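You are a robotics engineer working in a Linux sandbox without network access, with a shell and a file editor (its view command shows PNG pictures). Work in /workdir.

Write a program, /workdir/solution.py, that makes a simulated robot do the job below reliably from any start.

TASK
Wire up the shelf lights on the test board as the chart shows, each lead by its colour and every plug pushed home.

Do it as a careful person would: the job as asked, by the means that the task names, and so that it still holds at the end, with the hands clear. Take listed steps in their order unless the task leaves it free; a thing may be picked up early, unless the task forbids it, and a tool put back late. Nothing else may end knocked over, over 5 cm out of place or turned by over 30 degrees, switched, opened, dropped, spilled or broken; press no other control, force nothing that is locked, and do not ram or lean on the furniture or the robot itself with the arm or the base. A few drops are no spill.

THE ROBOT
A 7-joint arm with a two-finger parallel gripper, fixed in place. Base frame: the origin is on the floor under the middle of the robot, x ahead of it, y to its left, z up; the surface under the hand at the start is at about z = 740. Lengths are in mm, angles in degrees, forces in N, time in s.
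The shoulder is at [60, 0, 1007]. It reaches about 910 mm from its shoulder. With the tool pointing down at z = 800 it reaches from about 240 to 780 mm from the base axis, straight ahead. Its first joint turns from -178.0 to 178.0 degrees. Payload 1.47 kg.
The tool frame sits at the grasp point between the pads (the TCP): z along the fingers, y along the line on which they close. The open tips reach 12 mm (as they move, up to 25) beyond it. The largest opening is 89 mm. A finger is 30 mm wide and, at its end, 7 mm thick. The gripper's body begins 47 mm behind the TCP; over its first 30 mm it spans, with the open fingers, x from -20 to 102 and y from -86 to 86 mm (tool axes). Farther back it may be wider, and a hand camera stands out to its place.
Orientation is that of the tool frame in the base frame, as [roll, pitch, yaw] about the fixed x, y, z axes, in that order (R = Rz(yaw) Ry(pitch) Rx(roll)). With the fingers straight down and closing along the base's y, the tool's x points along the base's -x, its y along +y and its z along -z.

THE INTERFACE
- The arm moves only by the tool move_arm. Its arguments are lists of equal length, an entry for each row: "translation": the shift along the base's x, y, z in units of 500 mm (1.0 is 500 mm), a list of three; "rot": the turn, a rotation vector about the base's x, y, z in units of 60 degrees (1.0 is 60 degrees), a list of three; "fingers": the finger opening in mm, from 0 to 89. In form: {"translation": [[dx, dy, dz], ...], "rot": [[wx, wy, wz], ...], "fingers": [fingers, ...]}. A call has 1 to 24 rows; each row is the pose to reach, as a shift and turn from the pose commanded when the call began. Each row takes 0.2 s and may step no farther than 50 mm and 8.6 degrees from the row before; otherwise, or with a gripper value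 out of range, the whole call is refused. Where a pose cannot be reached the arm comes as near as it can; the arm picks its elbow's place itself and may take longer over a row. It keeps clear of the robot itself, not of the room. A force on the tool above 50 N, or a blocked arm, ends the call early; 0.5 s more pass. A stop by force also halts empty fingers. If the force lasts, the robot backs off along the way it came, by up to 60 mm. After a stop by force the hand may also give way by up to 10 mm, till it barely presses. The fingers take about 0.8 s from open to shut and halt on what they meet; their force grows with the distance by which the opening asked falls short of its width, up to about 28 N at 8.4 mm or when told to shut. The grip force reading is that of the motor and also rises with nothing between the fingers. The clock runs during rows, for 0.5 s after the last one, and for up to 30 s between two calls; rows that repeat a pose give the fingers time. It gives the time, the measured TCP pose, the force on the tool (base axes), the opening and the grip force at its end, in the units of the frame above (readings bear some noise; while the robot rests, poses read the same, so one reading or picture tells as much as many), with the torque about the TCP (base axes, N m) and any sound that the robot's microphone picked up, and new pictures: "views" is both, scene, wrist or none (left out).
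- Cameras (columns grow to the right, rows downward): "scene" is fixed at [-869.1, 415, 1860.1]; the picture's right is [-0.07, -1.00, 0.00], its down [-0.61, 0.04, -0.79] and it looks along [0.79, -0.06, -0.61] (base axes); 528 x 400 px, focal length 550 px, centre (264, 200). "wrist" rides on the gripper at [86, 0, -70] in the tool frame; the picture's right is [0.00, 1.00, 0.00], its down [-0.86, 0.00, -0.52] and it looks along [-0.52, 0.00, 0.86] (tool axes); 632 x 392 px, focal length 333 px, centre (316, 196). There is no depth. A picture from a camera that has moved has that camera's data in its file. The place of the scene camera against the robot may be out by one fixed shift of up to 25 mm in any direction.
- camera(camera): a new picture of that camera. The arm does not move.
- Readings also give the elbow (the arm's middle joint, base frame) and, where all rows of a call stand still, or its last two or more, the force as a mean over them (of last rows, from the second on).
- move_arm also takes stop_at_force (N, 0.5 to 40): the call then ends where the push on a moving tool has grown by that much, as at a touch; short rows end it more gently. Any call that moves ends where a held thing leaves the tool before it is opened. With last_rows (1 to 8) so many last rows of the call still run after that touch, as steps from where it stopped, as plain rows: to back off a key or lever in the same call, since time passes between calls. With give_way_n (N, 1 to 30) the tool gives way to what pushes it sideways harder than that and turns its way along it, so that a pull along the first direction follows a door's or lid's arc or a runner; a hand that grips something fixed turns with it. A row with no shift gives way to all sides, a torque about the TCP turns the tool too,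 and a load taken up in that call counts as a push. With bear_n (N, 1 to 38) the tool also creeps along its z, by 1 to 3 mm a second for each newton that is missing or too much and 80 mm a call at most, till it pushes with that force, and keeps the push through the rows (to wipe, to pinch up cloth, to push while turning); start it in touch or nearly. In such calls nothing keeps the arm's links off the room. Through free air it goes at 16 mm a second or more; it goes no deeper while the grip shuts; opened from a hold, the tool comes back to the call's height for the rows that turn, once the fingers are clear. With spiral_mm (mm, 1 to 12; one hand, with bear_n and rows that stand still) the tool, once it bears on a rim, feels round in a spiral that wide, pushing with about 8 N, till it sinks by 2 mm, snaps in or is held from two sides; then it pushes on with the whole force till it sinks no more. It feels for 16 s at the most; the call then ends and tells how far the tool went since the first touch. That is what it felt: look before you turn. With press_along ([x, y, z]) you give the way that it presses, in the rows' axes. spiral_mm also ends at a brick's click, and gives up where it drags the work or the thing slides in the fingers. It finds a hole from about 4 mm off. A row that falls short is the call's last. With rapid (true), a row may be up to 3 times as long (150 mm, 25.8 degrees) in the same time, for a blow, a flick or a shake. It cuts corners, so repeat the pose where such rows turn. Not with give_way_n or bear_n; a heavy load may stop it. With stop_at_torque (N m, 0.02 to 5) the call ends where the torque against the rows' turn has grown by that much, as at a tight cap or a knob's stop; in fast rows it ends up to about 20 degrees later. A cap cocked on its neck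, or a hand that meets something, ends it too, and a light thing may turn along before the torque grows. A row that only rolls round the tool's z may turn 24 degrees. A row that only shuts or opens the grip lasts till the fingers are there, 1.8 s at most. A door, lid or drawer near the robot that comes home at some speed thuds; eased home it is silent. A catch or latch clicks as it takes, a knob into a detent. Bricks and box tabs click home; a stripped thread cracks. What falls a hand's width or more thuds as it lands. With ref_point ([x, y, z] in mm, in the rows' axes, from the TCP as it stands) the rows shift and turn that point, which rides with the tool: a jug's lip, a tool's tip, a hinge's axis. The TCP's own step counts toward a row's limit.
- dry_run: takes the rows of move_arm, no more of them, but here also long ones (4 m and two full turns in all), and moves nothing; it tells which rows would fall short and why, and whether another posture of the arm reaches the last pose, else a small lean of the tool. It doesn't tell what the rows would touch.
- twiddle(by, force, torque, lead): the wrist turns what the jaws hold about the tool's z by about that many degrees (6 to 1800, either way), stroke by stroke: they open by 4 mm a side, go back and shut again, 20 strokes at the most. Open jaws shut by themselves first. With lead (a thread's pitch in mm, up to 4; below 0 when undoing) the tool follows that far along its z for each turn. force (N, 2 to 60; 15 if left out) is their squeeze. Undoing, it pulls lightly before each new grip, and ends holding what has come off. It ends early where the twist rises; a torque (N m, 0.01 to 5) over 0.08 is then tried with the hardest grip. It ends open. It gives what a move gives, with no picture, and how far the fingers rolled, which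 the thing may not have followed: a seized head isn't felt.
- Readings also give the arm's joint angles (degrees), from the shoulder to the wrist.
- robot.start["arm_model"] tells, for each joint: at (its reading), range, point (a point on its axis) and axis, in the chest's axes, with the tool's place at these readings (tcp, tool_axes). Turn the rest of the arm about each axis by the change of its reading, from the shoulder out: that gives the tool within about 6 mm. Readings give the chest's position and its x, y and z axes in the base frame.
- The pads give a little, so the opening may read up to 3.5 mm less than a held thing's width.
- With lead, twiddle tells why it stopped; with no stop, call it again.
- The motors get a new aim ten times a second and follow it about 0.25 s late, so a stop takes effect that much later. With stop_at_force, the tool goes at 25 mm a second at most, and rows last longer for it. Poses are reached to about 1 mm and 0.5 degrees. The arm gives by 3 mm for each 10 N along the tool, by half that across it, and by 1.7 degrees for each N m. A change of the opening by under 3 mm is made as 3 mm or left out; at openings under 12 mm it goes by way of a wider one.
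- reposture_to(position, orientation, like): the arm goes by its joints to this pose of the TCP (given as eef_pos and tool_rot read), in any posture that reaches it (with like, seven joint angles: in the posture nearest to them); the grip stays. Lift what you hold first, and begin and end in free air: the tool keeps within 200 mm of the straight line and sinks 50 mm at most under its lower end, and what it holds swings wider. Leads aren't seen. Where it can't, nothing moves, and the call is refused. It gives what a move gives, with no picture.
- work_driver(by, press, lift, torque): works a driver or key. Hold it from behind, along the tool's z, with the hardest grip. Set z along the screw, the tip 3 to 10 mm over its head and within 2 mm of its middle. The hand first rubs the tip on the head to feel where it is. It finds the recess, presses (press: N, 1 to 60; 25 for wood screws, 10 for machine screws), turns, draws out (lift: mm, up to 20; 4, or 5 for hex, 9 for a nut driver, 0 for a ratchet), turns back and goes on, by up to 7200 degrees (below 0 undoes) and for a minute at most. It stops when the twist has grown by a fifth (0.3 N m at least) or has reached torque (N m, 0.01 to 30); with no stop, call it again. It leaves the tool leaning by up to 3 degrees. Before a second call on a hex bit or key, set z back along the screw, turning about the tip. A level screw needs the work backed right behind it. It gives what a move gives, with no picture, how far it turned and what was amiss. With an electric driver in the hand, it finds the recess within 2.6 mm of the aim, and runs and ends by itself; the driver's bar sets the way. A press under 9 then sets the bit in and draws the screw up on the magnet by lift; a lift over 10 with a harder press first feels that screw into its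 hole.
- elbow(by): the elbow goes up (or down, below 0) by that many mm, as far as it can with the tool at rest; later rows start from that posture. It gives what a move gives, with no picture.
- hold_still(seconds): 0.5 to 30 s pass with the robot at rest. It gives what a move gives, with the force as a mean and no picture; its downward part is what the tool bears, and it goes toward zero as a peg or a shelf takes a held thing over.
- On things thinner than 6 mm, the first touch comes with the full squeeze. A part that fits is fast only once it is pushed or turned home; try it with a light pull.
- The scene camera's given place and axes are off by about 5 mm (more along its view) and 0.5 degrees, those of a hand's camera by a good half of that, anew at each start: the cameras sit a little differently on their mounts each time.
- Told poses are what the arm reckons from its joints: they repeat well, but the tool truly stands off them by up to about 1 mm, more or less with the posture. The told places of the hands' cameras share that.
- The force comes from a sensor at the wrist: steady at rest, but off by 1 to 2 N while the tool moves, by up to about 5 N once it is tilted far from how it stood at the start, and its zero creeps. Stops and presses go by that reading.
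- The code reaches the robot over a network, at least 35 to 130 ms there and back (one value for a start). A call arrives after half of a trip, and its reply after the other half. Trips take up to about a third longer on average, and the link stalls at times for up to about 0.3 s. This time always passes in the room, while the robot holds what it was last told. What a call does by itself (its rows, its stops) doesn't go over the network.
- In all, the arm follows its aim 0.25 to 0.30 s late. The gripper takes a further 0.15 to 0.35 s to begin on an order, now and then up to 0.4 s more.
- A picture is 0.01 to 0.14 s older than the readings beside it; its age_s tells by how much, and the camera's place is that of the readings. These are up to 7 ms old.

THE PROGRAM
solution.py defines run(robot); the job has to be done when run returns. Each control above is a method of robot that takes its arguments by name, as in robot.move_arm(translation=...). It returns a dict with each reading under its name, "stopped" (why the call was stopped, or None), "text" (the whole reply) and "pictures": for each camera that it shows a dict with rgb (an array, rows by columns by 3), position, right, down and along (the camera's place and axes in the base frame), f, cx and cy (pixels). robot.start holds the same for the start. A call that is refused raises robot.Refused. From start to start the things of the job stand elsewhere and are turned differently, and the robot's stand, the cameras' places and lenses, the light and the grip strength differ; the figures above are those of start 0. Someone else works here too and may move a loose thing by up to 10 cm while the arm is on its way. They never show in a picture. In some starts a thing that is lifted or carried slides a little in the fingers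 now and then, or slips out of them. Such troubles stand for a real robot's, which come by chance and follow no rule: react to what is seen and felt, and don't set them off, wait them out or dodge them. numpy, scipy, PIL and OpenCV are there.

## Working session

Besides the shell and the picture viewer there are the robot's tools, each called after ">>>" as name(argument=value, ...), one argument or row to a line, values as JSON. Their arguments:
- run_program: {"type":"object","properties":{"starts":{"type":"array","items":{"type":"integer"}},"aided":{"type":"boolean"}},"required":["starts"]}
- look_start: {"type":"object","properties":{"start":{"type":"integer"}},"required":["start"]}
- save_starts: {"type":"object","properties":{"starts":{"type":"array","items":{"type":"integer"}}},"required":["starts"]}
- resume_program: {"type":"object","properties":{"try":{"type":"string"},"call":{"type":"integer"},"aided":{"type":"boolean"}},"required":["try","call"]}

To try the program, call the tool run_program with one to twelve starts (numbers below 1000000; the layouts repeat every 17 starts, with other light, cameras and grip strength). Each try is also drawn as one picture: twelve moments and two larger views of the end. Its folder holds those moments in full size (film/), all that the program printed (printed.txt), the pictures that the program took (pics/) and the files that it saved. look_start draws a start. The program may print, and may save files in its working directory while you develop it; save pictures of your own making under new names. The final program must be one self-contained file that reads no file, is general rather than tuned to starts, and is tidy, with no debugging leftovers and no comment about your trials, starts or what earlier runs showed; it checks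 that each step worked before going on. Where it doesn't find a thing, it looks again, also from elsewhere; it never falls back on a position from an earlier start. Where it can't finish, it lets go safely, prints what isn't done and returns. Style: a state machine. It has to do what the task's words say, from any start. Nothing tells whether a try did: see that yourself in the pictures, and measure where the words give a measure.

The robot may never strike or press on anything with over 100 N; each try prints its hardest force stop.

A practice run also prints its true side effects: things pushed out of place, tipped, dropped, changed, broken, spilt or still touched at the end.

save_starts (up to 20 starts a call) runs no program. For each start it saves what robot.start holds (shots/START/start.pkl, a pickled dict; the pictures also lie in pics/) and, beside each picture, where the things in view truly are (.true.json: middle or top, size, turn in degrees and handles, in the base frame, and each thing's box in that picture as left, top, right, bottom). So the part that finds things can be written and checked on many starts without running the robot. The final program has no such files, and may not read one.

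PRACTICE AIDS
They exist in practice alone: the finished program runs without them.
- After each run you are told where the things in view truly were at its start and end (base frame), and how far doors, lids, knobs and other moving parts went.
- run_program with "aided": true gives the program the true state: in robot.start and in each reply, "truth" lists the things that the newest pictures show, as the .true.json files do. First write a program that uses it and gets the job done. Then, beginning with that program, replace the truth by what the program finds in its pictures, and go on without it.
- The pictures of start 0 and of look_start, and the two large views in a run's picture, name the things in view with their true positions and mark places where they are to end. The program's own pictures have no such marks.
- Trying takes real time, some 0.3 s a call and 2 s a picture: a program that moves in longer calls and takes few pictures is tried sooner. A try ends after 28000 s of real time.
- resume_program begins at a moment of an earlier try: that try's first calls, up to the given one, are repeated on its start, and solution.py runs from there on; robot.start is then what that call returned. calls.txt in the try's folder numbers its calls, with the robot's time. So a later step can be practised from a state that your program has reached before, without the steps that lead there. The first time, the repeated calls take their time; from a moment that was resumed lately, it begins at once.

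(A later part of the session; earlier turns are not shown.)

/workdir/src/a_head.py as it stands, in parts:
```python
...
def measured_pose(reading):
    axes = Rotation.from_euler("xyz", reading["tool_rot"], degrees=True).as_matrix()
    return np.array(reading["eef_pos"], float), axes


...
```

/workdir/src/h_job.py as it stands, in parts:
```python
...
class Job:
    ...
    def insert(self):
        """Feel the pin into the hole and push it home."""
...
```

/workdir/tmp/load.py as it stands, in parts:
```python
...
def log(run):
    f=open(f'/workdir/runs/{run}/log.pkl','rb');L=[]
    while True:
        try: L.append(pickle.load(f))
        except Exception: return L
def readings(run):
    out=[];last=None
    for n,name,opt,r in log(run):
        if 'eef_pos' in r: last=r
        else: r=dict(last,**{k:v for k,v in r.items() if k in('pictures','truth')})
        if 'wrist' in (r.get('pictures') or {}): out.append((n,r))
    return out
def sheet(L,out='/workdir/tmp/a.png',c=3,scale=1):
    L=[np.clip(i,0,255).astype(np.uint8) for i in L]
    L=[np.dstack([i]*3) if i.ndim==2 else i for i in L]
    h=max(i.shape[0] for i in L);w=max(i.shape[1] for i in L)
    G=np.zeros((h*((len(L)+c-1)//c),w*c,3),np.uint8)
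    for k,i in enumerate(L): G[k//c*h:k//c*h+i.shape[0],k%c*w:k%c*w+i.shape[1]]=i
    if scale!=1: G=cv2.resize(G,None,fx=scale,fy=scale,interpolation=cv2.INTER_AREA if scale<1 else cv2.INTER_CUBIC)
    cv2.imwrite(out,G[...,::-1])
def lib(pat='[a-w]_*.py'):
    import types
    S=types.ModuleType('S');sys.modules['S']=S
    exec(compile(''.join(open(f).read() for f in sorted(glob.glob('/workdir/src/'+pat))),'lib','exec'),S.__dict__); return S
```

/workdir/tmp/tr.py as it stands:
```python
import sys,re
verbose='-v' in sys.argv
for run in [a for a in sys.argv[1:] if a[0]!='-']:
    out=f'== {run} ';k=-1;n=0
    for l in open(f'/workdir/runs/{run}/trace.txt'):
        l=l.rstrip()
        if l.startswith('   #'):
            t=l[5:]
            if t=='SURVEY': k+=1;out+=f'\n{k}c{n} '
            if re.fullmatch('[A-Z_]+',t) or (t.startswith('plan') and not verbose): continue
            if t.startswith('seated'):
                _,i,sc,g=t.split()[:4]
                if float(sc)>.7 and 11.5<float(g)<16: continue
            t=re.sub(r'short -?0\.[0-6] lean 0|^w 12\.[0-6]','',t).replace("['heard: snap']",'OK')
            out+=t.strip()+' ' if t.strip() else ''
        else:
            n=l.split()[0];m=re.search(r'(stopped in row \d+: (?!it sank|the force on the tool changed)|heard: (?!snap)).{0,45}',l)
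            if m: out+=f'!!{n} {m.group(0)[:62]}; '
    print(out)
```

>>> run_program(
  starts=[0,7,8,10],
  aided=true,
)

```text
start 0: the program ran to its end; ended at 1039 s after 527 calls; force stops 0; side effects: none; picture: runs/009_start0/film.png
truly, at the start (base frame, mm): red lead middle [304.0, 298.0, 742.0]; red plug middle [374.0, 388.0, 746.0], turned -54.0 degrees; red plug middle [412.0, 336.0, 746.0], turned -54.0 degrees; yellow lead middle [163.0, 288.0, 739.0]; yellow plug middle [172.0, 401.0, 746.0], turned -21.0 degrees; yellow plug middle [231.0, 379.0, 746.0], turned -21.0 degrees; blue lead middle [471.0, 164.0, 742.0]; blue plug middle [548.0, 248.0, 746.0], turned -59.0 degrees; blue plug middle [581.0, 193.0, 746.0], turned -59.0 degrees; green lead middle [651.0, -1.0, 742.0]; green plug middle [703.0, 100.0, 746.0], turned -44.0 degrees; green plug middle [749.0, 56.0, 746.0], turned -44.0 degrees; black lead middle [357.0, 200.0, 742.0]; black plug middle [425.0, 292.0, 746.0], turned -53.0 degrees; black plug middle [464.0, 241.0, 746.0], turned -53.0 degrees; wiring chart middle [661.0, 574.0, 873.0], turned -38.0 degrees
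truly, at the end (base frame, mm): red lead middle [290.0, 420.0, 761.0]; red plug middle [290.0, 559.0, 784.0], turned -45.0 degrees; red plug middle [428.0, 421.0, 784.0], turned -45.0 degrees; yellow lead middle [341.0, 360.0, 762.0]; yellow plug middle [365.0, 485.0, 784.0], turned -45.0 degrees; yellow plug middle [464.0, 386.0, 784.0], turned -45.0 degrees; blue lead middle [493.0, 214.0, 761.0]; blue plug middle [498.0, 350.0, 784.0], turned -45.0 degrees; blue plug middle [630.0, 220.0, 784.0], turned -45.0 degrees; green lead middle [541.0, 161.0, 762.0]; green plug middle [564.0, 284.0, 784.0], turned -45.0 degrees; green plug middle [665.0, 185.0, 784.0], turned -45.0 degrees; black lead middle [665.0, 49.0, 763.0]; black plug middle [761.0, 89.0, 784.0], turned -45.0 degrees; black plug middle [701.0, 149.0, 784.0], turned -45.0 degrees; short divider middle [143.0, 656.0, 767.0], turned 45.0 degrees
10 of 10 plugs are home.

start 7: the program ran to its end; ended at 1120 s after 643 calls; force stops 0; side effects: none; picture: runs/009_start7/film.png
truly, at the start (base frame, mm): red lead middle [382.0, -117.0, 742.0]; red plug middle [470.0, -45.0, 746.0], turned -67.0 degrees; red plug middle [495.0, -103.0, 746.0], turned -67.0 degrees; yellow lead middle [379.0, 104.0, 742.0]; yellow plug middle [493.0, 106.0, 746.0], turned -105.0 degrees; yellow plug middle [476.0, 44.0, 746.0], turned -105.0 degrees; blue lead middle [296.0, -441.0, 742.0]; blue plug middle [388.0, -374.0, 746.0], turned -70.0 degrees; blue plug middle [410.0, -433.0, 746.0], turned -70.0 degrees; green lead middle [396.0, -596.0, 742.0]; green plug middle [501.0, -550.0, 746.0], turned -82.0 degrees; green plug middle [509.0, -613.0, 746.0], turned -82.0 degrees;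 black lead middle [355.0, -223.0, 742.0]; black plug middle [465.0, -194.0, 746.0], turned -91.0 degrees; black plug middle [463.0, -258.0, 746.0], turned -91.0 degrees; wiring chart middle [815.0, -281.0, 873.0], turned -100.0 degrees
truly, at the end (base frame, mm): red lead middle [382.0, -148.0, 750.0]; red plug middle [366.0, -38.0, 746.0], turned -55.0 degrees; red plug middle [547.0, -153.0, 782.0], turned -94.0 degrees; yellow lead middle [463.0, -136.0, 764.0]; yellow plug middle [550.0, -205.0, 784.0], turned -90.0 degrees; yellow plug middle [550.0, -65.0, 784.0], turned -89.0 degrees; blue lead middle [450.0, -347.0, 761.0]; blue plug middle [551.0, -255.0, 783.0], turned -89.0 degrees; blue plug middle [550.0, -440.0, 784.0], turned -90.0 degrees; green lead middle [447.0, -419.0, 761.0]; green plug middle [551.0, -348.0, 784.0], turned -90.0 degrees; green plug middle [551.0, -490.0, 783.0], turned -90.0 degrees; black lead middle [455.0, -585.0, 762.0]; black plug middle [551.0, -625.0, 784.0], turned -90.0 degrees; black plug middle [551.0, -540.0, 784.0], turned -90.0 degrees; wiring chart middle [815.0, -281.0, 873.0], turned -100.0 degrees
Not done: no red plug is home in socket 1 from the left.
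Not done: no red plug is home in socket 3 from the left.
8 of 10 plugs are home.

start 8: the program ran to its end; ended at 847 s after 431 calls; force stops 0; side effects: none; picture: runs/009_start8/film.png
truly, at the start (base frame, mm): red lead middle [400.0, 12.0, 742.0]; red plug middle [505.0, 56.0, 746.0], turned -84.0 degrees; red plug middle [512.0, -8.0, 746.0], turned -84.0 degrees; yellow lead middle [275.0, 43.0, 740.0]; yellow plug middle [359.0, 121.0, 746.0], turned -63.0 degrees; yellow plug middle [386.0, 65.0, 747.0], turned -62.0 degrees; blue lead middle [391.0, -357.0, 742.0]; blue plug middle [498.0, -319.0, 746.0], turned -87.0 degrees; blue plug middle [502.0, -383.0, 746.0], turned -87.0 degrees; green lead middle [397.0, -466.0, 742.0]; green plug middle [507.0, -495.0, 746.0], turned -121.0 degrees; green plug middle [474.0, -550.0, 746.0], turned -121.0 degrees; black lead middle [370.0, -256.0, 742.0]; black plug middle [460.0, -186.0, 746.0], turned -68.0 degrees; black plug middle [484.0, -245.0, 746.0], turned -68.0 degrees; wiring chart middle [820.0, -224.0, 873.0], turned -83.0 degrees
truly, at the end (base frame, mm): red lead middle [452.0, 43.0, 761.0]; red plug middle [551.0, 140.0, 784.0], turned -90.0 degrees; red plug middle [550.0, -55.0, 784.0], turned -90.0 degrees; yellow lead middle [446.0, -36.0, 762.0]; yellow plug middle [551.0, 35.0, 784.0], turned -90.0 degrees; yellow plug middle [551.0, -105.0, 784.0], turned -90.0 degrees; blue lead middle [450.0, -246.0, 762.0]; blue plug middle [550.0, -155.0, 784.0], turned -90.0 degrees; blue plug middle [550.0, -340.0, 784.0], turned -90.0 degrees; green lead middle [446.0, -317.0, 762.0]; green plug middle [551.0, -248.0, 784.0], turned -90.0 degrees; green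 plug middle [550.0, -390.0, 784.0], turned -90.0 degrees; black lead middle [455.0, -484.0, 763.0]; black plug middle [551.0, -525.0, 784.0], turned -90.0 degrees; black plug middle [551.0, -440.0, 784.0], turned -90.0 degrees; short divider middle [515.0, 313.0, 767.0], turned 0.0 degrees
10 of 10 plugs are home.

start 10: the program ran to its end; ended at 1421 s after 748 calls; force stops 0; side effects: light red lead a on the floor; picture: runs/009_start10/film.png
truly, at the start (base frame, mm): red lead middle [343.0, 267.0, 742.0]; red plug middle [367.0, 379.0, 746.0], turned -28.0 degrees; red plug middle [424.0, 348.0, 746.0], turned -28.0 degrees; yellow lead middle [193.0, 477.0, 742.0]; yellow plug middle [287.0, 543.0, 746.0], turned -71.0 degrees; yellow plug middle [307.0, 482.0, 746.0], turned -71.0 degrees; blue lead middle [374.0, 131.0, 737.0]; blue plug middle [438.0, 225.0, 747.0], turned -51.0 degrees; blue plug middle [478.0, 176.0, 746.0], turned -50.0 degrees; green lead middle [556.0, 30.0, 742.0]; green plug middle [652.0, 90.0, 746.0], turned -74.0 degrees; green plug middle [670.0, 29.0, 746.0], turned -74.0 degrees; black lead middle [415.0, 229.0, 744.0]; black plug middle [463.0, 321.0, 746.0], turned -54.0 degrees; black plug middle [501.0, 269.0, 746.0], turned -54.0 degrees
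truly, at the end (base frame, mm): red plug middle [389.0, 96.0, 6.0], turned 132.0 degrees; yellow lead middle [286.0, 366.0, 754.0]; yellow plug middle [277.0, 292.0, 749.0], turned -21.0 degrees; yellow plug middle [398.0, 517.0, 782.0], turned -53.0 degrees; blue lead middle [561.0, 236.0, 768.0]; blue plug middle [534.0, 385.0, 784.0], turned -44.0 degrees; blue plug middle [665.0, 254.0, 784.0], turned -44.0 degrees; green lead middle [576.0, 197.0, 759.0]; green plug middle [600.0, 320.0, 784.0], turned -45.0 degrees; green plug middle [700.0, 219.0, 784.0], turned -45.0 degrees; black lead middle [689.0, 145.0, 780.0]; black plug middle [736.0, 185.0, 784.0], turned -45.0 degrees; black plug middle [795.0, 124.0, 785.0], turned -54.0 degrees
Not done: no red plug is home in socket 1 from the left.
Not done: no yellow plug is home in socket 2 from the left.
Not done: no red plug is home in socket 3 from the left.
Not done: no yellow plug is home in socket 4 from the left.
6 of 10 plugs are home.
```

```bash
cd /workdir && python tmp/tr.py 009_start0 009_start8 009_start7
```

```text
== 009_start0 felt [740.2 740.4] [  45.   614.7  784.3 -142.   293. ] 0.07 dldlueueaa 
0c32 yellow (246,183) 24 > (242,228) 
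1c52 red (152,76) -11 > 0 in 22>16 [0.6 0.6] 16:7 16:10 16:13 15:13 [ 3. -4.] OK 
2c84 red (92,85) -55 > 2 in 22>15 [0.3 0.1] 15:-2 [-0.  3.] OK 
3c108 yellow (242,229) 4 > 3 in 23>19 [ 0.3 -0.8] 19:10 19:13 19:18 15:14 [-0.  4.] OK 
4c141 yellow (302,203) 85 > 1 short 0.7 lean 0 !!157 stopped in row 10: the held thing left the tool; the commanded; SETBACK! 
5c160 yellow (244,74) 36 > 1 in 23>19 [0.6 0.2] 19:16 19:18 16:17 15:17 [ 1. -4.] OK 
6c196 black (48,107) -6 > (62,228) 
7c215 black (-12,122) 1 > (2,228) short 0.7 lean 0 
8c236 blue (-69,52) -13 > 4 in 23>19 [0.8 0.2] 19:12 19:14 19:17 16:16 [-5. -1.] OK 
9c265 blue (-131,66) -30 > 6 short 5.5 lean 0 SETBACK! 
10c279 blue (-131,66) -30 > 6 short 4.9 lean 0 SETBACK! 
11c293 seated 4 0.96 16.0 seated 4 0.96 16.0 blue (-131,67) -30 > 6 short 5.2 lean 0 SETBACK! 
12c311 blue (-131,66) -30 > 6 short 5.4 lean 0 SETBACK! 
13c325 blue (-132,66) -30 > 6 short 5.8 lean 0 SETBACK! 
14c339 blue (-131,66) -30 > 6 short 5.9 lean 0 SETBACK! 
15c353 blue (-131,67) -30 > 6 in 23>19 [0.5 0.3] 19:13 19:15 19:17 16:13 [-1. -1.] OK 
16c387 green (-283,47) 1 > 5 short 3.2 lean 0 in 25>19 [0.5 0.7] 18:15 18:15 16:16 15:15 [-1. -4.] OK 
17c419 green (-332,50) -61 > 7 in 24>20 [0.6 0.2] 20:17 19:19 19:21 15:17 [-0. -2.] OK 
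18c452 black (3,226) 1 > 8 in 21>18 [0.7 0.4] 17:13 17:15 15:15 13:13 [-3. -4.] OK 
19c487 black (25,212) 100 > 9 short 0.7 lean 0 in 22>17 [0.5 0.3] 17:16 17:17 17:19 13:17 [-4.  1.] OK 
20c521 
== 009_start8 felt [740.3 740.3] [   0.   564.4  784.3 -193.1  294. ] 0.11 dldlueueaa 
0c32 yellow (256,179) 25 > (272,229) 
1c53 red (184,53) 4 > 2 in 22>16 [-0.7 -0.6] 16:6 16:9 16:13 15:13 [-0. -5.] OK 
2c86 red (248,59) 10 > 0 in 21>15 [-0.8  0.1] 15:0 [-0.  0.] OK 
3c113 yellow (272,229) 2 > 3 in 23>18 [-0.8 -0.3] 17:8 17:11 16:12 15:13 [-2. -1.] OK 
4c147 yellow (310,201) 84 > 1 in 21>16 [-0.6  0.4] 16:0 [ 0. -0.] OK 
5c176 black (-52,81) 22 > (-97,229) 
6c195 black (2,114) 3 > (-42,229) 
7c214 blue (-127,66) 2 > 4 in 22>15 [-0.8 -0. ] 16:2 16:6 16:9 15:10 [-1. -4.] OK 
8c246 blue (-185,60) -44 > 6 in 23>19 [-1.2  0.5] 19:16 18:19 16:18 16:16 [-2. -3.] OK 
9c283 green (-302,57) -32 > 5 short 1.0 lean 0 in 22>18 [-0.9  0.5] 18:14 16:15 15:15 14:15 [-2. -4.] OK 
10c321 green (-341,94) -72 > 7 in 22>17 [-1.  -0.3] 17:14 17:16 17:17 14:15 [-2. -3.] OK 
11c358 black (-103,224) -29 > 8 in 21>18 [-0.6  0.3] 17:16 16:18 16:19 13:16 [-4. -3.] OK 
12c396 black (-35,215) 86 > 9 in 22>14 [-0.7  0.2] 14:1 [0. 0.] OK 
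13c425 
== 009_start7 felt [740.2 740.5] [  -0.   564.9  784.4 -292.1  294. ] 0.09 dldlueueaa 
0c33 yellow (335,89) -15 > (367,229) 
1c54 red (188,69) 22 > 2 in 23>19 [-0.6  2.3] 18:18 18:20 18:23 18:25 [ 2. -7.] [] SHOVE w 12.2 14:22 14:24 10:21 9:21 [ 0. -5.] [] SETBACK! 
2c106 SETBACK! 
3c119 black (34,101) -1 > (37,229) 
4c138 blue (-81,177) 21 > 4 in 23>19 [-0.4  0.5] 19:15 19:18 18:20 15:16 [-3. -3.] OK 
5c172 blue (-144,143) -58 > 6 w 11.9 in 22>17 [-0.3 -0. ] 17:8 17:12 17:11 15:11 [-3. -3.] OK 
6c204 green (-258,64) 8 > 5 in 23>19 [-0.4  0.5] 19:14 19:17 18:18 14:15 [-1. -1.] OK 
7c234 green (-313,57) -54 > 7 short 2.2 lean 7 w 11.9 in 24>17 [-0.3  1.3] 17:9 16:10 16:12 13:11 [-4. -6.] OK 
8c268 red (118,20) -4 > (177,229) SETBACK! 
9c279 red (247,95) 24 > (207,229) 
10c298 red (118,21) -6 > (187,229) SETBACK! 
11c310 red (118,21) -5 > (187,229) SETBACK! 
12c321 black (16,217) -22 > 8 in 21>13 [-0.1  0.1] 13:0 [0. 0.] OK 
13c348 seated 6 0.96 16.0 seated 6 0.96 16.0 black (55,122) 73 > (-87,228) link 3 short 3.0 lean 0 
14c367 black (55,122) 73 > (-97,229) link 3 short 2.9 lean 0 
15c383 black (55,123) 73 > 9 in 23>18 [0.2 0.3] 18:14 18:16 18:17 14:15 [-3. -5.] OK 
16c422 seated 6 0.96 16.0 yellow (359,225) -55 > 1 in 23>18 [-0.3  0.1] 18:10 18:13 18:15 16:11 [-0. -3.] OK 
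17c459 yellow (398,78) 32 > 3 in 23>16 [-0.3 -0. ] 16:0 [-1. -0.] OK 
18c487 red (161,20) -1 > 2 SETBACK! 
19c499 red (161,21) -1 > 2 SETBACK! 
20c510 seated 1 0.96 16.0 seated 6 0.96 16.0 seated 6 0.96 16.0 red (161,20) -1 > 2 SETBACK! 
21c525 seated 6 0.96 16.0 red (161,21) -1 > 2 SETBACK! 
22c538 red (161,20) -1 > 2 SETBACK! 
23c549 red (161,21) -1 > 2 SETBACK! 
24c560 red (161,20) -1 > 2 SETBACK! 
25c571 red (161,20) -1 > 2 SETBACK! 
26c582 seated 6 0.96 16.0 seated 6 0.96 16.0 red (161,21) -1 > 2 SETBACK! 
27c598 red (161,21) -1 > 2 SETBACK! 
28c609 seated 6 0.96 16.0 red (161,21) -1 > 2 SETBACK! 
29c622 seated 6 0.96 16.0 seated 6 0.96 16.0 red (161,20) -1 > 2 SETBACK! 
30c637 
```

```bash
cd /workdir && python tmp/tr.py 009_start10; cat tmp/mos.py tmp/calls.py
```

```text
== 009_start10 felt [740.5 740.4] [  45.   664.7  784.4 -142.8  295. ] 0.15 dldlueueaa 
0c37 green (-254,139) -29 > 5 in 23>19 [ 0.7 -0.5] 20:15 19:20 16:17 15:16 [-3. -1.] OK 
1c70 green (-304,169) -81 > 7 in 23>16 [0.3 0.2] 16:0 [0. 0.] OK 
2c98 red (89,119) 15 > (107,230) 
3c118 red (146,153) -6 > (167,230) 
4c136 yellow (267,107) -25 > 3 short 0.8 lean 0 in 22>18 [0.5 3.7] 18:15 18:21 18:23 18:25 [-0. -4.] [] SHOVE w 11.5 !!178 stopped in row 3: the held thing left the tool; the commanded ; 14:11 14:14 14:19 14:21 [-1. -7.] [] SETBACK! 
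5c183 SETBACK! 
6c202 yellow (317,72) 54 > (157,230) 
7c222 yellow (79,80) -39 > (162,230) !!238 heard: thud, thud, thud, thud']; 
8c242 black (-20,120) -10 > (32,230) 
9c261 black (42,110) -8 > (102,230) 
10c281 blue (-70,204) -5 > 6 in 22>17 [0.3 0.1] 17:1 [-1. -0.] OK 
11c309 blue (9,199) 44 > 4 in 27>22 [0.6 5.8] SETBACK! 
12c338 black (75,206) 77 > (47,230) 
13c358 blue (37,143) 33 > 4 in 20>15 [0.4 0.3] 15:0 [ 0. -0.] OK 
14c386 black (110,231) 96 > 8 in 22>18 [0.2 0. ] 18:16 18:19 18:22 14:17 [-1.  3.] OK 
15c418 black (15,205) 55 > 9 short 8.5 lean 0 SETBACK! 
16c432 black (16,205) 55 > 9 in 23>20 [ 0.2 -2.4] 20:19 20:20 20:23 20:25 [-4. -7.] [] SHOVE w 0.0 12:0 11:0 9:0 8:0 [0. 0.] [] SETBACK! 
17c478 SETBACK! 
18c496 black (-293,98) -16 > 9 in 25>21 [ 0.1 -0.6] 20:19 20:20 20:23 20:24 [-8. -5.] [] SHOVE w 0.0 !!531 stopped in row 3: the held thing left the tool; the commanded ; 15:0 [ 0. -0.] [] SETBACK! 
19c536 SETBACK! 
20c554 !!555 heard: thud']; black (-255,141) -46 > 9 in 21>17 [-0.3 -0.1] 17:20 17:20 14:20 13:19 [-3. -6.] OK 
21c592 seated 9 0.96 16.0 yellow (166,230) 2 > 1 in 23>18 [0.5 2.4] 18:18 18:20 18:21 18:26 [ -2. -11.] [] SHOVE w 12.5 13:22 10:19 9:19 8:19 [-1. -1.] [] SETBACK! 
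22c646 SETBACK! 
23c659 yellow (222,22) 2 > 1 SETBACK! 
24c670 seated 9 0.97 16.0 yellow (222,22) 2 > 1 SETBACK! 
25c681 yellow (222,22) 0 > 1 SETBACK! 
26c692 yellow (222,22) 1 > 1 SETBACK! 
27c703 seated 9 0.98 16.0 yellow (221,22) 1 > 1 SETBACK! 
28c716 seated 9 0.97 16.0 yellow (222,22) 0 > 1 SETBACK! 
29c727 seated 9 0.97 16.5 yellow (222,22) 1 > 1 SETBACK! 
30c740 seated 9 0.95 16.0 
import sys;sys.path.insert(0,'/workdir/tmp')
from load import *
S=lib()
def surveys(run):
    R=dict(readings(run));out=[];cur=None
    for l in open(f'/workdir/runs/{run}/trace.txt'):
        if l.startswith('   #'):
            t=l[5:].strip()
            if t.isupper(): 
                cur=[] if t=='SURVEY' else None
                if cur is not None: out.append(cur)
        elif cur is not None and int(l.split()[0]) in R: cur.append((int(l.split()[0]),R[int(l.split()[0])]))
    return out
def mosaic(B,views,res=1.5,h=15):
    g=B.point(*np.meshgrid(np.arange(B.offsets[0]+110,B.offsets[-1]-90,-res),np.arange(-15,290,res)),B.table+h)
    near=[(v.sample(v.clear,g)>.5)/np.linalg.norm(g-v.place,axis=-1)+1e-6*(v.sample(np.ones_like(v.clear),g)) for v in views]
    ims=np.array([v.sample(v.balanced*140/np.median(v.rgb[:200]),g) for v in views]);k=np.argmax(near,0)
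    return np.take_along_axis(ims,k[None,...,None],0)[0].clip(0,255).astype(np.uint8)
if __name__=='__main__':
    L=[]
    for a in sys.argv[1:]:
        run,*sel=a.split(':')
        b,m=pickle.load(open(f'/workdir/runs/{run}/board.pkl','rb'));B=S.Board(**b);SV=surveys(run)
        for k in (eval('np.r_['+sel[0].replace('~',':')+']') if sel else range(len(SV))):
            if k>=len(SV) or not SV[k]: continue
            im=mosaic(B,[S.View(r,m) for n,r in SV[k][:3]]);cv2.putText(im,f'{run[9:]}:{k} c{SV[k][0][0]}',(3,195),0,.5,(255,0,255),1);L.append(im)
    sheet(L,c=3)
import sys;sys.path.insert(0,'/workdir/tmp')
from load import *
S=lib();run=sys.argv[1];b,m=pickle.load(open(f'/workdir/runs/{run}/board.pkl','rb'));B=S.Board(**b)
want=set(eval('np.r_['+sys.argv[2].replace('~',':')+']'));M=np.array([B.left,-B.inward,S.UP]);t0=0
def loc(p): return (M@np.array(p)+[-B.middle,B.distance,-B.table]).round(1).tolist()
for n,name,opt,r in log(run):
    if 'eef_pos' not in r: continue
    if n in want:
        p,a=S.measured_pose(r);e=S.rotation_vector(S.tool_axes(B.yaw).T@a).round(1).tolist()
        ex=[l[:75] for l in r['text'].split('\n') if l.startswith(('heard','stopped','the tool','row','fell'))]
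        tr=[(t['name'][:3],loc(t['centre'])) for t in r.get('truth',[]) if t['name'].endswith('plug') and np.linalg.norm(np.array(t['centre'])-p)<40] if r.get('pictures') else ''
        print(n,round(r['clock']-t0,1),loc(p),e,'F',(M@r.get('mean force',r['ft_force'])).round(0).tolist(),'w',r['width'],r['grip_force'],*[f'{k}={v}' for k,v in opt.items() if k in('bear_n','stop_at_force')],*ex,tr)
    t0=r['clock']
```

```bash
cd /workdir && python tmp/calls.py 009_start7 57~116; cat tmp/load.py; cat tmp/slide.py
```

```text
57 2.3 [0.4, 75.0, 199.9] [0.0, -0.0, -0.1] F [0.0, -0.0, -0.0] w 88.4 0.1 
58 1.3 [0.7, 74.8, 199.9] [0.0, -0.0, -0.2] F [0.0, -0.0, 0.0] w 88.4 0.1 
60 2.3 [-240.4, 91.3, 200.2] [0.0, -0.0, -0.1] F [1.0, -0.0, 0.0] w 88.4 0.0 
62 7.0 [178.1, 93.8, 194.9] [-0.3, -0.0, -22.3] F [0.0, -0.0, -0.0] w 88.4 0.1 
63 1.3 [177.8, 93.5, 105.4] [0.1, -0.0, -22.2] F [0.0, 0.0, 0.0] w 60.5 0.0 []
64 1.5 [185.2, 76.2, 98.2] [0.1, 0.1, -23.7] F [0.0, 0.0, 0.0] w 21.1 0.1 
65 2.9 [184.9, 76.4, 42.5] [0.1, -0.0, -23.7] F [0.0, 0.0, 0.0] w 21.1 0.0 stop_at_force=5.0 
66 2.5 [185.2, 76.2, 26.9] [0.1, -0.0, -23.7] F [-0.0, -0.0, -0.0] w 21.1 0.0 stop_at_force=4.0 
67 1.0 [185.4, 76.1, 25.6] [0.1, 0.1, -23.7] F [0.0, 0.0, 0.0] w 21.1 0.1 stop_at_force=4.0 
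68 1.1 [185.4, 76.1, 25.6] [0.1, 0.1, -23.7] F [0.0, 0.0, 0.0] w 21.1 0.0 stop_at_force=4.0 
69 1.4 [185.2, 76.0, 26.9] [0.1, 0.1, -23.7] F [0.0, 0.0, 0.0] w 12.2 27.8 [('red', [188.2, 69.9, 5.6])]
70 2.9 [185.8, 75.8, 82.5] [0.1, 0.1, -23.7] F [0.0, 0.0, -0.0] w 12.2 28.1 stop_at_force=6.0 
71 2.8 [136.2, 61.1, 83.1] [0.1, 0.1, 0.1] F [0.0, -0.0, -0.0] w 12.2 28.0 stop_at_force=6.0 
72 1.1 [136.4, 56.3, 64.9] [0.1, 0.2, 0.1] F [-0.0, 0.0, 0.0] w 12.2 27.3 [('red', [136.2, 48.9, 43.6])]
73 1.2 [137.0, 34.4, 64.5] [0.1, 0.1, 0.1] F [0.0, 0.0, -0.0] w 12.2 27.7 
74 2.8 [136.8, 29.4, 64.8] [0.2, -0.3, 0.1] F [0.0, 0.0, -0.0] w 12.2 28.4 stop_at_force=6.0 stopped in row 10: the force on the tool changed by as much as was asked; t 
75 17.2 [137.4, 24.6, 62.9] [2.5, -0.7, 1.1] F [1.0, 8.0, 2.0] w 12.2 27.8 bear_n=10.0 the tool went since the first touch: [4.8, 0.3, -1.6] 
76 1.3 [137.8, 24.7, 62.0] [0.0, -0.1, 0.4] F [-6.0, 8.0, 7.0] w 12.2 28.1 
77 1.2 [137.8, 24.6, 61.9] [0.0, -0.3, 0.3] F [-5.0, 10.0, 8.0] w 12.2 27.9 
78 1.3 [137.7, 24.5, 61.8] [0.1, -0.6, 0.2] F [-4.0, 12.0, 7.0] w 12.2 28.5 
79 1.2 [137.7, 24.1, 61.2] [0.2, -0.9, 0.2] F [-4.0, 16.0, 7.0] w 12.2 27.8 
80 1.2 [137.6, 23.9, 60.9] [0.3, -1.3, 0.2] F [-3.0, 18.0, 7.0] w 11.9 28.0 
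81 1.3 [137.6, 23.7, 60.9] [0.3, -1.5, 0.1] F [-3.0, 19.0, 7.0] w 11.9 27.9 
82 1.2 [137.7, 23.6, 60.9] [0.3, -1.7, 0.1] F [-3.0, 21.0, 8.0] w 12.2 27.9 
83 1.3 [137.6, 23.6, 60.9] [0.4, -1.8, 0.1] F [-2.0, 23.0, 8.0] w 12.2 27.8 
84 1.2 [137.5, 23.6, 60.8] [0.5, -2.1, 0.1] F [-1.0, 25.0, 7.0] w 12.2 28.4 
85 1.3 [137.5, 23.6, 60.8] [0.5, -2.0, 0.1] F [-2.0, 17.0, 2.0] w 12.2 28.0 
86 1.2 [137.5, 23.6, 60.8] [0.4, -1.7, 0.0] F [-3.0, 10.0, -1.0] w 12.2 27.7 
87 1.7 [137.5, 23.6, 60.9] [0.4, -1.8, 0.0] F [-0.0, 0.0, -0.0] w 16.7 0.1 
88 1.2 [140.0, 43.2, 63.8] [0.3, -0.3, -0.6] F [0.0, -0.0, 0.0] w 16.7 0.1 
89 1.3 [138.6, 42.6, 63.9] [0.2, -0.3, -0.3] F [-1.0, -0.0, 0.0] w 12.2 28.0 
90 1.2 [138.6, 42.5, 63.9] [0.2, -0.4, -0.3] F [-2.0, 2.0, 1.0] w 12.2 28.2 
91 1.2 [138.5, 42.5, 63.9] [0.3, -0.6, -0.4] F [-1.0, 5.0, 3.0] w 12.2 28.0 
92 1.3 [138.5, 42.4, 63.9] [0.3, -0.7, -0.3] F [-1.0, 7.0, 3.0] w 12.2 27.7 
93 1.2 [138.5, 42.2, 63.9] [0.3, -1.1, -0.3] F [-1.0, 10.0, 4.0] w 12.2 27.9 
94 1.3 [138.4, 42.1, 63.9] [0.4, -1.3, -0.3] F [-0.0, 14.0, 5.0] w 12.2 28.3 
95 1.2 [138.4, 42.1, 63.9] [0.4, -1.5, -0.3] F [-0.0, 16.0, 6.0] w 12.2 27.8 
96 1.3 [138.6, 41.7, 64.0] [0.5, -1.8, -0.2] F [0.0, 19.0, 6.0] w 12.2 28.0 
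97 1.2 [138.6, 41.6, 64.0] [0.5, -2.0, -0.2] F [-0.0, 21.0, 7.0] w 12.2 27.9 
98 1.2 [138.5, 41.5, 64.1] [0.6, -2.2, -0.2] F [1.0, 22.0, 6.0] w 12.2 27.6 
99 1.3 [138.5, 41.3, 64.1] [0.6, -2.4, -0.1] F [0.0, 24.0, 7.0] w 11.9 28.0 
100 1.2 [138.3, 37.8, 64.8] [0.5, -2.2, -0.2] F [-0.0, 22.0, 5.0] w 11.9 27.3 
101 1.3 [138.4, 36.7, 64.9] [0.5, -2.3, -0.2] F [-0.0, 21.0, 5.0] w 11.9 27.9 
102 1.2 [138.4, 36.8, 64.9] [0.5, -1.9, -0.1] F [-2.0, 14.0, 0.0] w 11.9 28.1 
103 1.3 [138.4, 36.8, 64.9] [0.5, -1.6, -0.2] F [-1.0, 11.0, -1.0] w 11.9 27.8 
104 1.8 [138.4, 36.8, 64.9] [0.4, -1.7, -0.1] F [0.0, -0.0, -0.0] w 20.7 0.1 
105 0.9 [139.2, 34.3, 99.1] [0.6, -0.3, -0.6] F [1.0, -0.0, -0.0] w 20.7 0.1 
106 1.0 [139.2, 43.5, 154.2] [0.6, -0.3, -0.6] F [0.0, -0.0, 0.0] w 20.7 0.0 
107 1.6 [266.5, 72.9, 194.8] [0.3, -0.3, -0.7] F [1.0, 0.0, -0.0] w 88.1 0.1 
109 2.2 [5.8, 73.0, 195.0] [0.4, -0.3, -0.6] F [0.0, -0.0, 0.0] w 88.1 0.0 
111 2.3 [-233.8, 88.9, 194.4] [0.4, -0.2, -0.6] F [0.0, -0.0, 0.0] w 88.1 0.1 
113 3.1 [143.5, 83.2, 154.6] [0.3, -0.3, -0.6] F [0.0, 0.0, -0.0] w 88.1 0.1 
115 2.2 [143.3, 23.6, 97.8] [0.4, -0.4, -0.6] F [0.0, -1.0, -0.0] w 20.4 0.0 
import pickle,sys,numpy as np,cv2,glob,os
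sys.path.insert(0,'/workdir')
def log(run):
    f=open(f'/workdir/runs/{run}/log.pkl','rb');L=[]
    while True:
        try: L.append(pickle.load(f))
        except Exception: return L
def readings(run):
    out=[];last=None
    for n,name,opt,r in log(run):
        if 'eef_pos' in r: last=r
        else: r=dict(last,**{k:v for k,v in r.items() if k in('pictures','truth')})
        if 'wrist' in (r.get('pictures') or {}): out.append((n,r))
    return out
def sheet(L,out='/workdir/tmp/a.png',c=3,scale=1):
    L=[np.clip(i,0,255).astype(np.uint8) for i in L]
    L=[np.dstack([i]*3) if i.ndim==2 else i for i in L]
    h=max(i.shape[0] for i in L);w=max(i.shape[1] for i in L)
    G=np.zeros((h*((len(L)+c-1)//c),w*c,3),np.uint8)
    for k,i in enumerate(L): G[k//c*h:k//c*h+i.shape[0],k%c*w:k%c*w+i.shape[1]]=i
    if scale!=1: G=cv2.resize(G,None,fx=scale,fy=scale,interpolation=cv2.INTER_AREA if scale<1 else cv2.INTER_CUBIC)
    cv2.imwrite(out,G[...,::-1])
def lib(pat='[a-w]_*.py'):
    import types
    S=types.ModuleType('S');sys.modules['S']=S
    exec(compile(''.join(open(f).read() for f in sorted(glob.glob('/workdir/src/'+pat))),'lib','exec'),S.__dict__); return S
import sys;sys.path.insert(0,'/workdir/tmp')
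from load import *
S=lib()
for run in sys.argv[1:]:
    out=[]
    for n,r in readings(run):
        if not 10<r['width']<14: continue
        p,a=S.measured_pose(r)
        T=[t for t in r.get('truth',[]) if t['name'].endswith('plug')]
        if not T: continue
        t=min(T,key=lambda t:np.linalg.norm(np.array(t['centre'])-p-19*a[:,2]));d=a.T@(np.array(t['centre'])-p)
        out.append(f"{n}:{d[0]:.1f},{d[2]:.1f}")
    print(run,' '.join(out))
print(t)
```

```bash
cd /workdir && python tmp/slide.py 009_start7 009_start10 009_start0 009_start8 | cut -c1-200
```

```text
009_start7 48:7.6,21.1 69:6.8,21.2 72:7.3,21.2 132:5.1,20.7 152:6.4,20.6 155:7.1,20.5 185:6.0,20.7 188:6.0,20.6 216:7.4,20.6 219:6.5,21.0 246:3.5,25.5 249:3.0,25.8 292:6.2,20.4 336:4.6,20.8 339:4.4,20
009_start10 51:7.8,20.2 54:8.5,20.9 84:6.9,24.1 87:7.8,23.9 112:6.5,20.6 130:7.1,20.5 150:5.6,21.5 153:6.2,21.0 216:6.8,20.5 236:6.9,20.6 255:5.3,20.6 275:3.4,20.5 295:6.3,20.5 298:6.5,20.6 323:9.7,23
009_start0 46:5.6,21.0 65:6.5,20.4 68:7.2,20.2 96:7.6,20.4 99:7.1,19.6 123:7.9,20.1 126:7.4,19.7 155:6.0,24.1 176:6.9,21.1 179:6.1,20.9 209:5.5,20.3 230:7.2,21.3 249:6.2,20.4 252:5.9,20.4 368:7.3,21.0
009_start8 47:6.7,22.1 68:7.6,20.5 71:7.3,20.4 101:6.8,21.0 104:7.0,21.0 129:6.3,20.0 132:6.8,20.2 162:8.1,23.5 165:7.6,22.8 189:5.7,20.8 208:5.7,20.5 230:5.9,21.1 233:6.8,21.4 261:7.6,20.4 264:7.1,20
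{'name': 'black plug', 'centre': [514.0, -525.0, 784.0], 'size': [12.0, 12.0, 48.0], 'yaw': -90.0, 'tilt': 90, 'foot_top_z': [777.0, 791.0]}
```

```bash
cd /workdir && cat > tmp/held.py <<'E'
import sys;sys.path.insert(0,'/workdir/tmp')
from load import *
S=lib();L=[]
for a in sys.argv[1:]:
    run,sel=a.split(':');want=set(eval('np.r_['+sel.replace('~',':')+']'))
    for n,r in readings(run):
        if n not in want or r['width']>15: continue
        p,ax=S.measured_pose(r)
        T=[t for t in r.get('truth',[]) if t['name'].endswith('plug')]
        im=np.ascontiguousarray(r['pictures']['wrist']['rgb'][110:310,236:396])
        im=cv2.resize(im,None,fx=1.5,fy=1.5,interpolation=cv2.INTER_CUBIC)
        txt=f'{n}'
        if T:
            t=min(T,key=lambda t:np.linalg.norm(np.array(t['centre'])-p-19*ax[:,2]));d=ax.T@(np.array(t['centre'])-p)
            txt+=f" {d[0]:.1f},{d[2]:.1f} t{t['tilt']}"
        cv2.putText(im,txt,(3,15),0,.5,(255,0,255),1);L.append(im)
sheet(L,c=6)
E
python tmp/held.py 009_start10:140~160,310~330,432~455,496~520,595~615 009_start7:60~75
```

```text
(no output)
```

View /workdir/tmp/a.png

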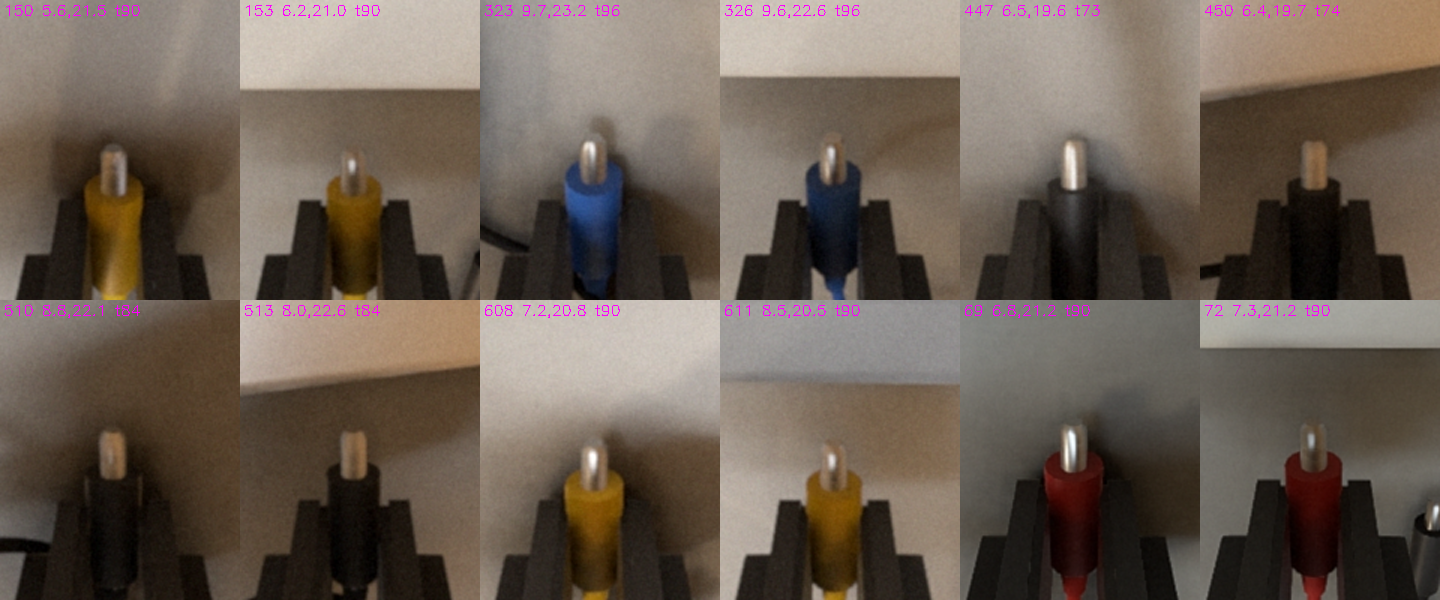

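```bash
cd /workdir
python tmp/mos.py 009_start10:0,2,4,6,7,8,11,15,18 009_start0:4,5,9 009_start7:12,13,16; grep -h -o "stopped in row [0-9]*: the held.*" runs/009_start0/trace.txt | head -1; python - <<'E'
import sys;sys.path.insert(0,'/workdir/tmp')
from load import *
for n,name,opt,r in log('009_start0'):
    if n in(157,): print(r['text'])
E
```

```text
stopped in row 10: the held thing left the tool; the commanded pose is now the measured one']
clock: 329.8
eef_pos: [312.0, 445.0, 826.6]
tool_rot: [-179.7, -0.3, 56.5]
ft_force: [-0.2, -1.1, 0.3]
wrist_torque: [0.16, -0.04, -0.02]
width: 0.0
grip_force: 20.1
joint angles: [67.9, 18.5, -7.8, 118.2, 4.0, 43.2, 1.0]
elbow: [120.1, 129.2, 1268.0]
joints allow a turn about the tool's z of: [200.0, -220.0]
chest position: [-0.0, -0.0, 1007.1]
chest axes: [[1.0, 0.0, 0.0], [0.0, 1.0, 0.0], [0.0, 0.0, 1.0]]
stopped in row 10: the held thing left the tool; the commanded pose is now the measured one
```

View /workdir/tmp/a.png

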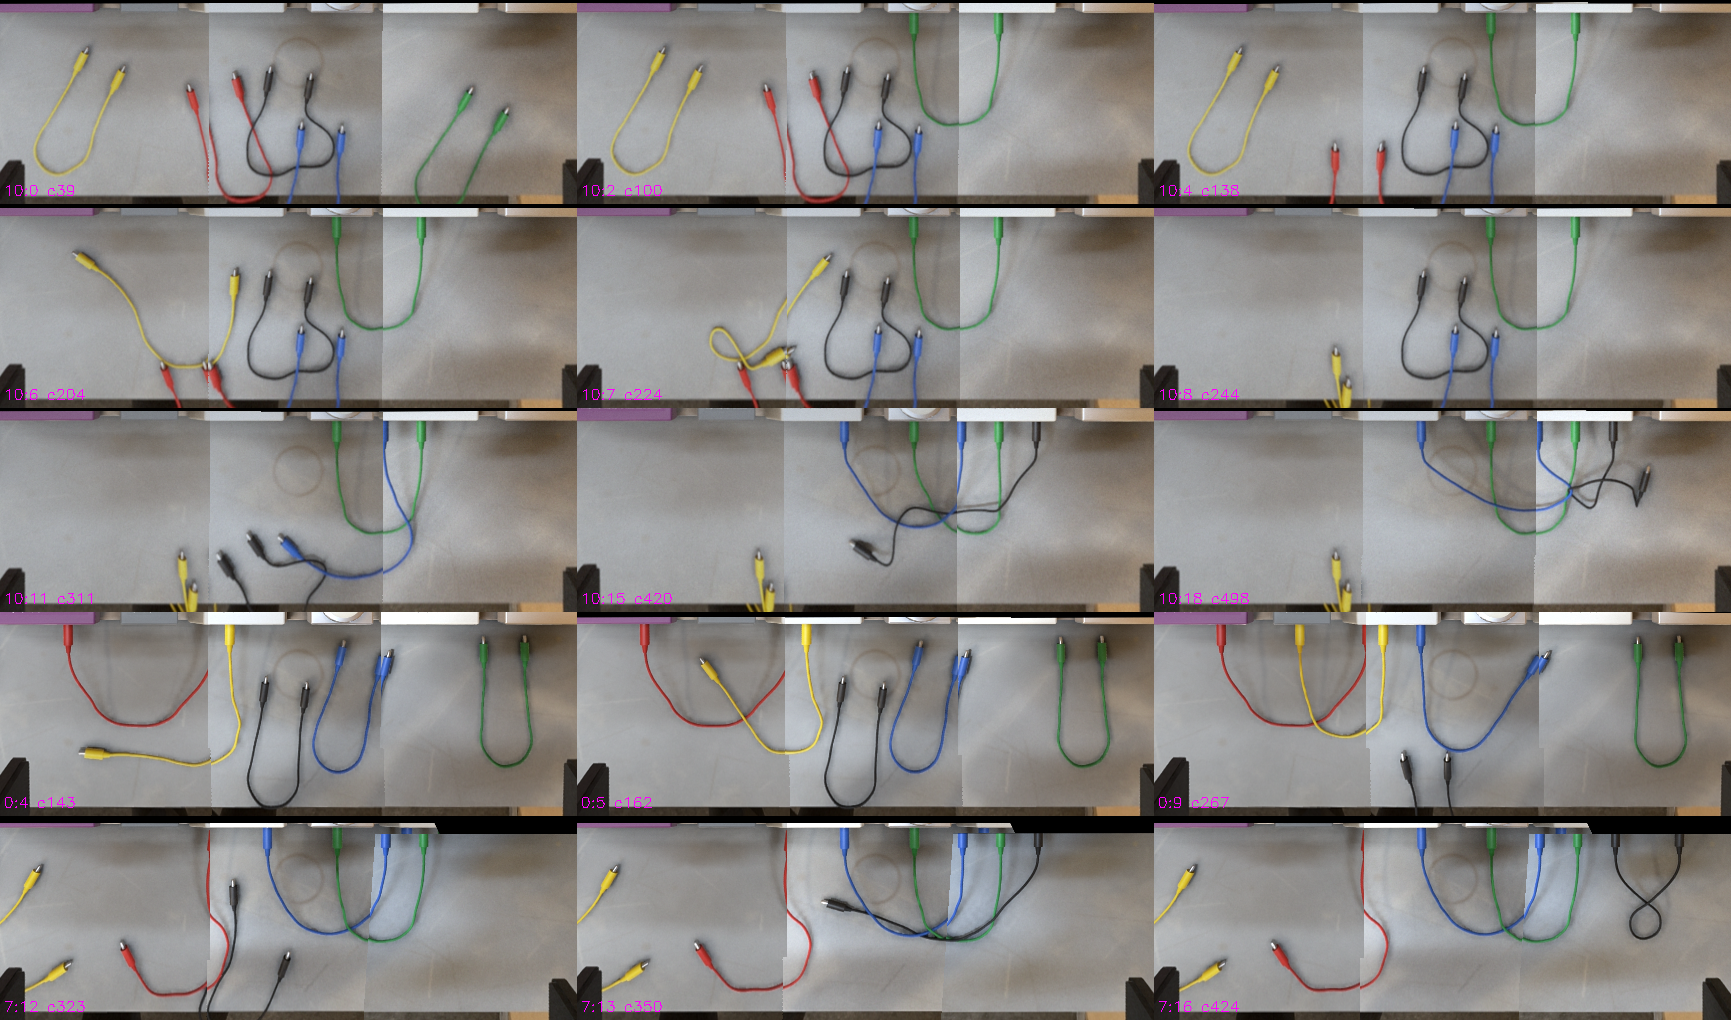

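```bash
cd /workdir && python tmp/calls.py 009_start0 271~279,359~369 | cut -c1-150; python - <<'E'
import sys;sys.path.insert(0,'/workdir/tmp')
from load import *
R=dict(readings('009_start0'))
print([n for n in R if n<40 or 268<n<280])
for n,name,opt,r in log('009_start0'):
    if n in(274,275,276): print(n,r['ft_force'],r['wrist_torque'],r['text'].split('\n')[-1])
ks=[n for n in R if n<34][-1:]+[n for n in R if 268<n<280][-2:]
sheet([R[k]['pictures']['wrist']['rgb'] for k in ks]+[R[k]['pictures']['wrist']['rgb'] for k in R if 5<k<22][:3],c=3)
E
```

```text
272 5.1 [-125.2, 83.2, 200.9] [-0.7, 1.2, 31.2] F [-1.0, -0.0, -0.0] w 88.4 0.1 
273 1.2 [-124.8, 83.2, 110.4] [-0.7, 1.1, 31.2] F [-1.0, 0.0, -1.0] w 60.4 0.0 []
274 1.5 [-134.2, 67.5, 103.7] [-0.7, 1.1, 29.7] F [-1.0, -0.0, -1.0] w 21.2 0.0 
275 2.9 [-134.0, 67.3, 47.5] [-0.7, 1.1, 29.7] F [-1.0, -0.0, -0.0] w 21.2 0.1 stop_at_force=5.0 
276 2.4 [-134.6, 67.1, 31.8] [-0.7, 1.1, 29.7] F [-1.0, 0.0, -0.0] w 21.2 0.1 stop_at_force=4.0 
277 0.8 [-134.6, 67.1, 31.9] [-0.7, 1.1, 29.7] F [-1.0, 0.0, -0.0] w 21.2 0.0 
278 0.9 [-134.0, 69.4, 61.8] [-0.6, 1.2, 29.6] F [-1.0, -0.0, -1.0] w 21.2 0.0 
359 1.2 [259.6, 75.3, 200.3] [0.2, 0.0, 0.0] F [-1.0, 0.0, -1.0] w 87.6 0.0 
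361 6.5 [-118.5, 88.0, 195.1] [-0.2, 0.1, 30.6] F [-1.0, -0.0, -1.0] w 87.6 0.0 
362 1.2 [-117.7, 88.4, 104.2] [-0.2, -0.2, 30.5] F [-1.0, -0.0, -1.0] w 59.6 0.1 []
363 1.6 [-127.0, 71.8, 97.5] [-0.1, -0.0, 29.0] F [-1.0, -0.0, -1.0] w 20.8 0.0 
364 2.8 [-127.3, 72.3, 41.7] [-0.2, -0.1, 29.0] F [-1.0, -0.0, -0.0] w 20.8 0.0 stop_at_force=5.0 
365 2.5 [-127.2, 72.1, 25.7] [-0.2, -0.1, 29.0] F [-1.0, -0.0, -1.0] w 20.8 0.0 stop_at_force=4.0 
366 1.0 [-128.6, 72.1, 26.8] [-0.1, -0.0, 29.0] F [-1.0, -0.0, -1.0] w 20.8 0.1 stop_at_force=4.0 
367 1.0 [-128.5, 72.2, 26.6] [-0.2, -0.1, 29.0] F [-1.0, -0.0, -1.0] w 20.8 0.1 stop_at_force=4.0 
368 1.2 [-128.5, 72.2, 26.7] [-0.1, -0.0, 29.0] F [-1.0, -0.0, -1.0] w 12.4 27.7 [('blu', [-132.5, 66.1, 5.7])]
[0, 2, 4, 6, 8, 10, 12, 14, 16, 18, 20, 32, 34, 36, 38, 269, 271, 273]
274 [0.6, -0.7, -0.8] [0.1, 0.08, 0.0] chest axes: [[1.0, 0.0, 0.0], [0.0, 1.0, 0.0], [0.0, 0.0, 1.0]]
275 [0.8, -0.4, -0.3] [0.06, 0.11, 0.0] chest axes: [[1.0, 0.0, 0.0], [0.0, 1.0, 0.0], [0.0, 0.0, 1.0]]
276 [0.4, -0.6, -0.5] [0.09, 0.05, 0.0] chest axes: [[1.0, 0.0, 0.0], [0.0, 1.0, 0.0], [0.0, 0.0, 1.0]]
```

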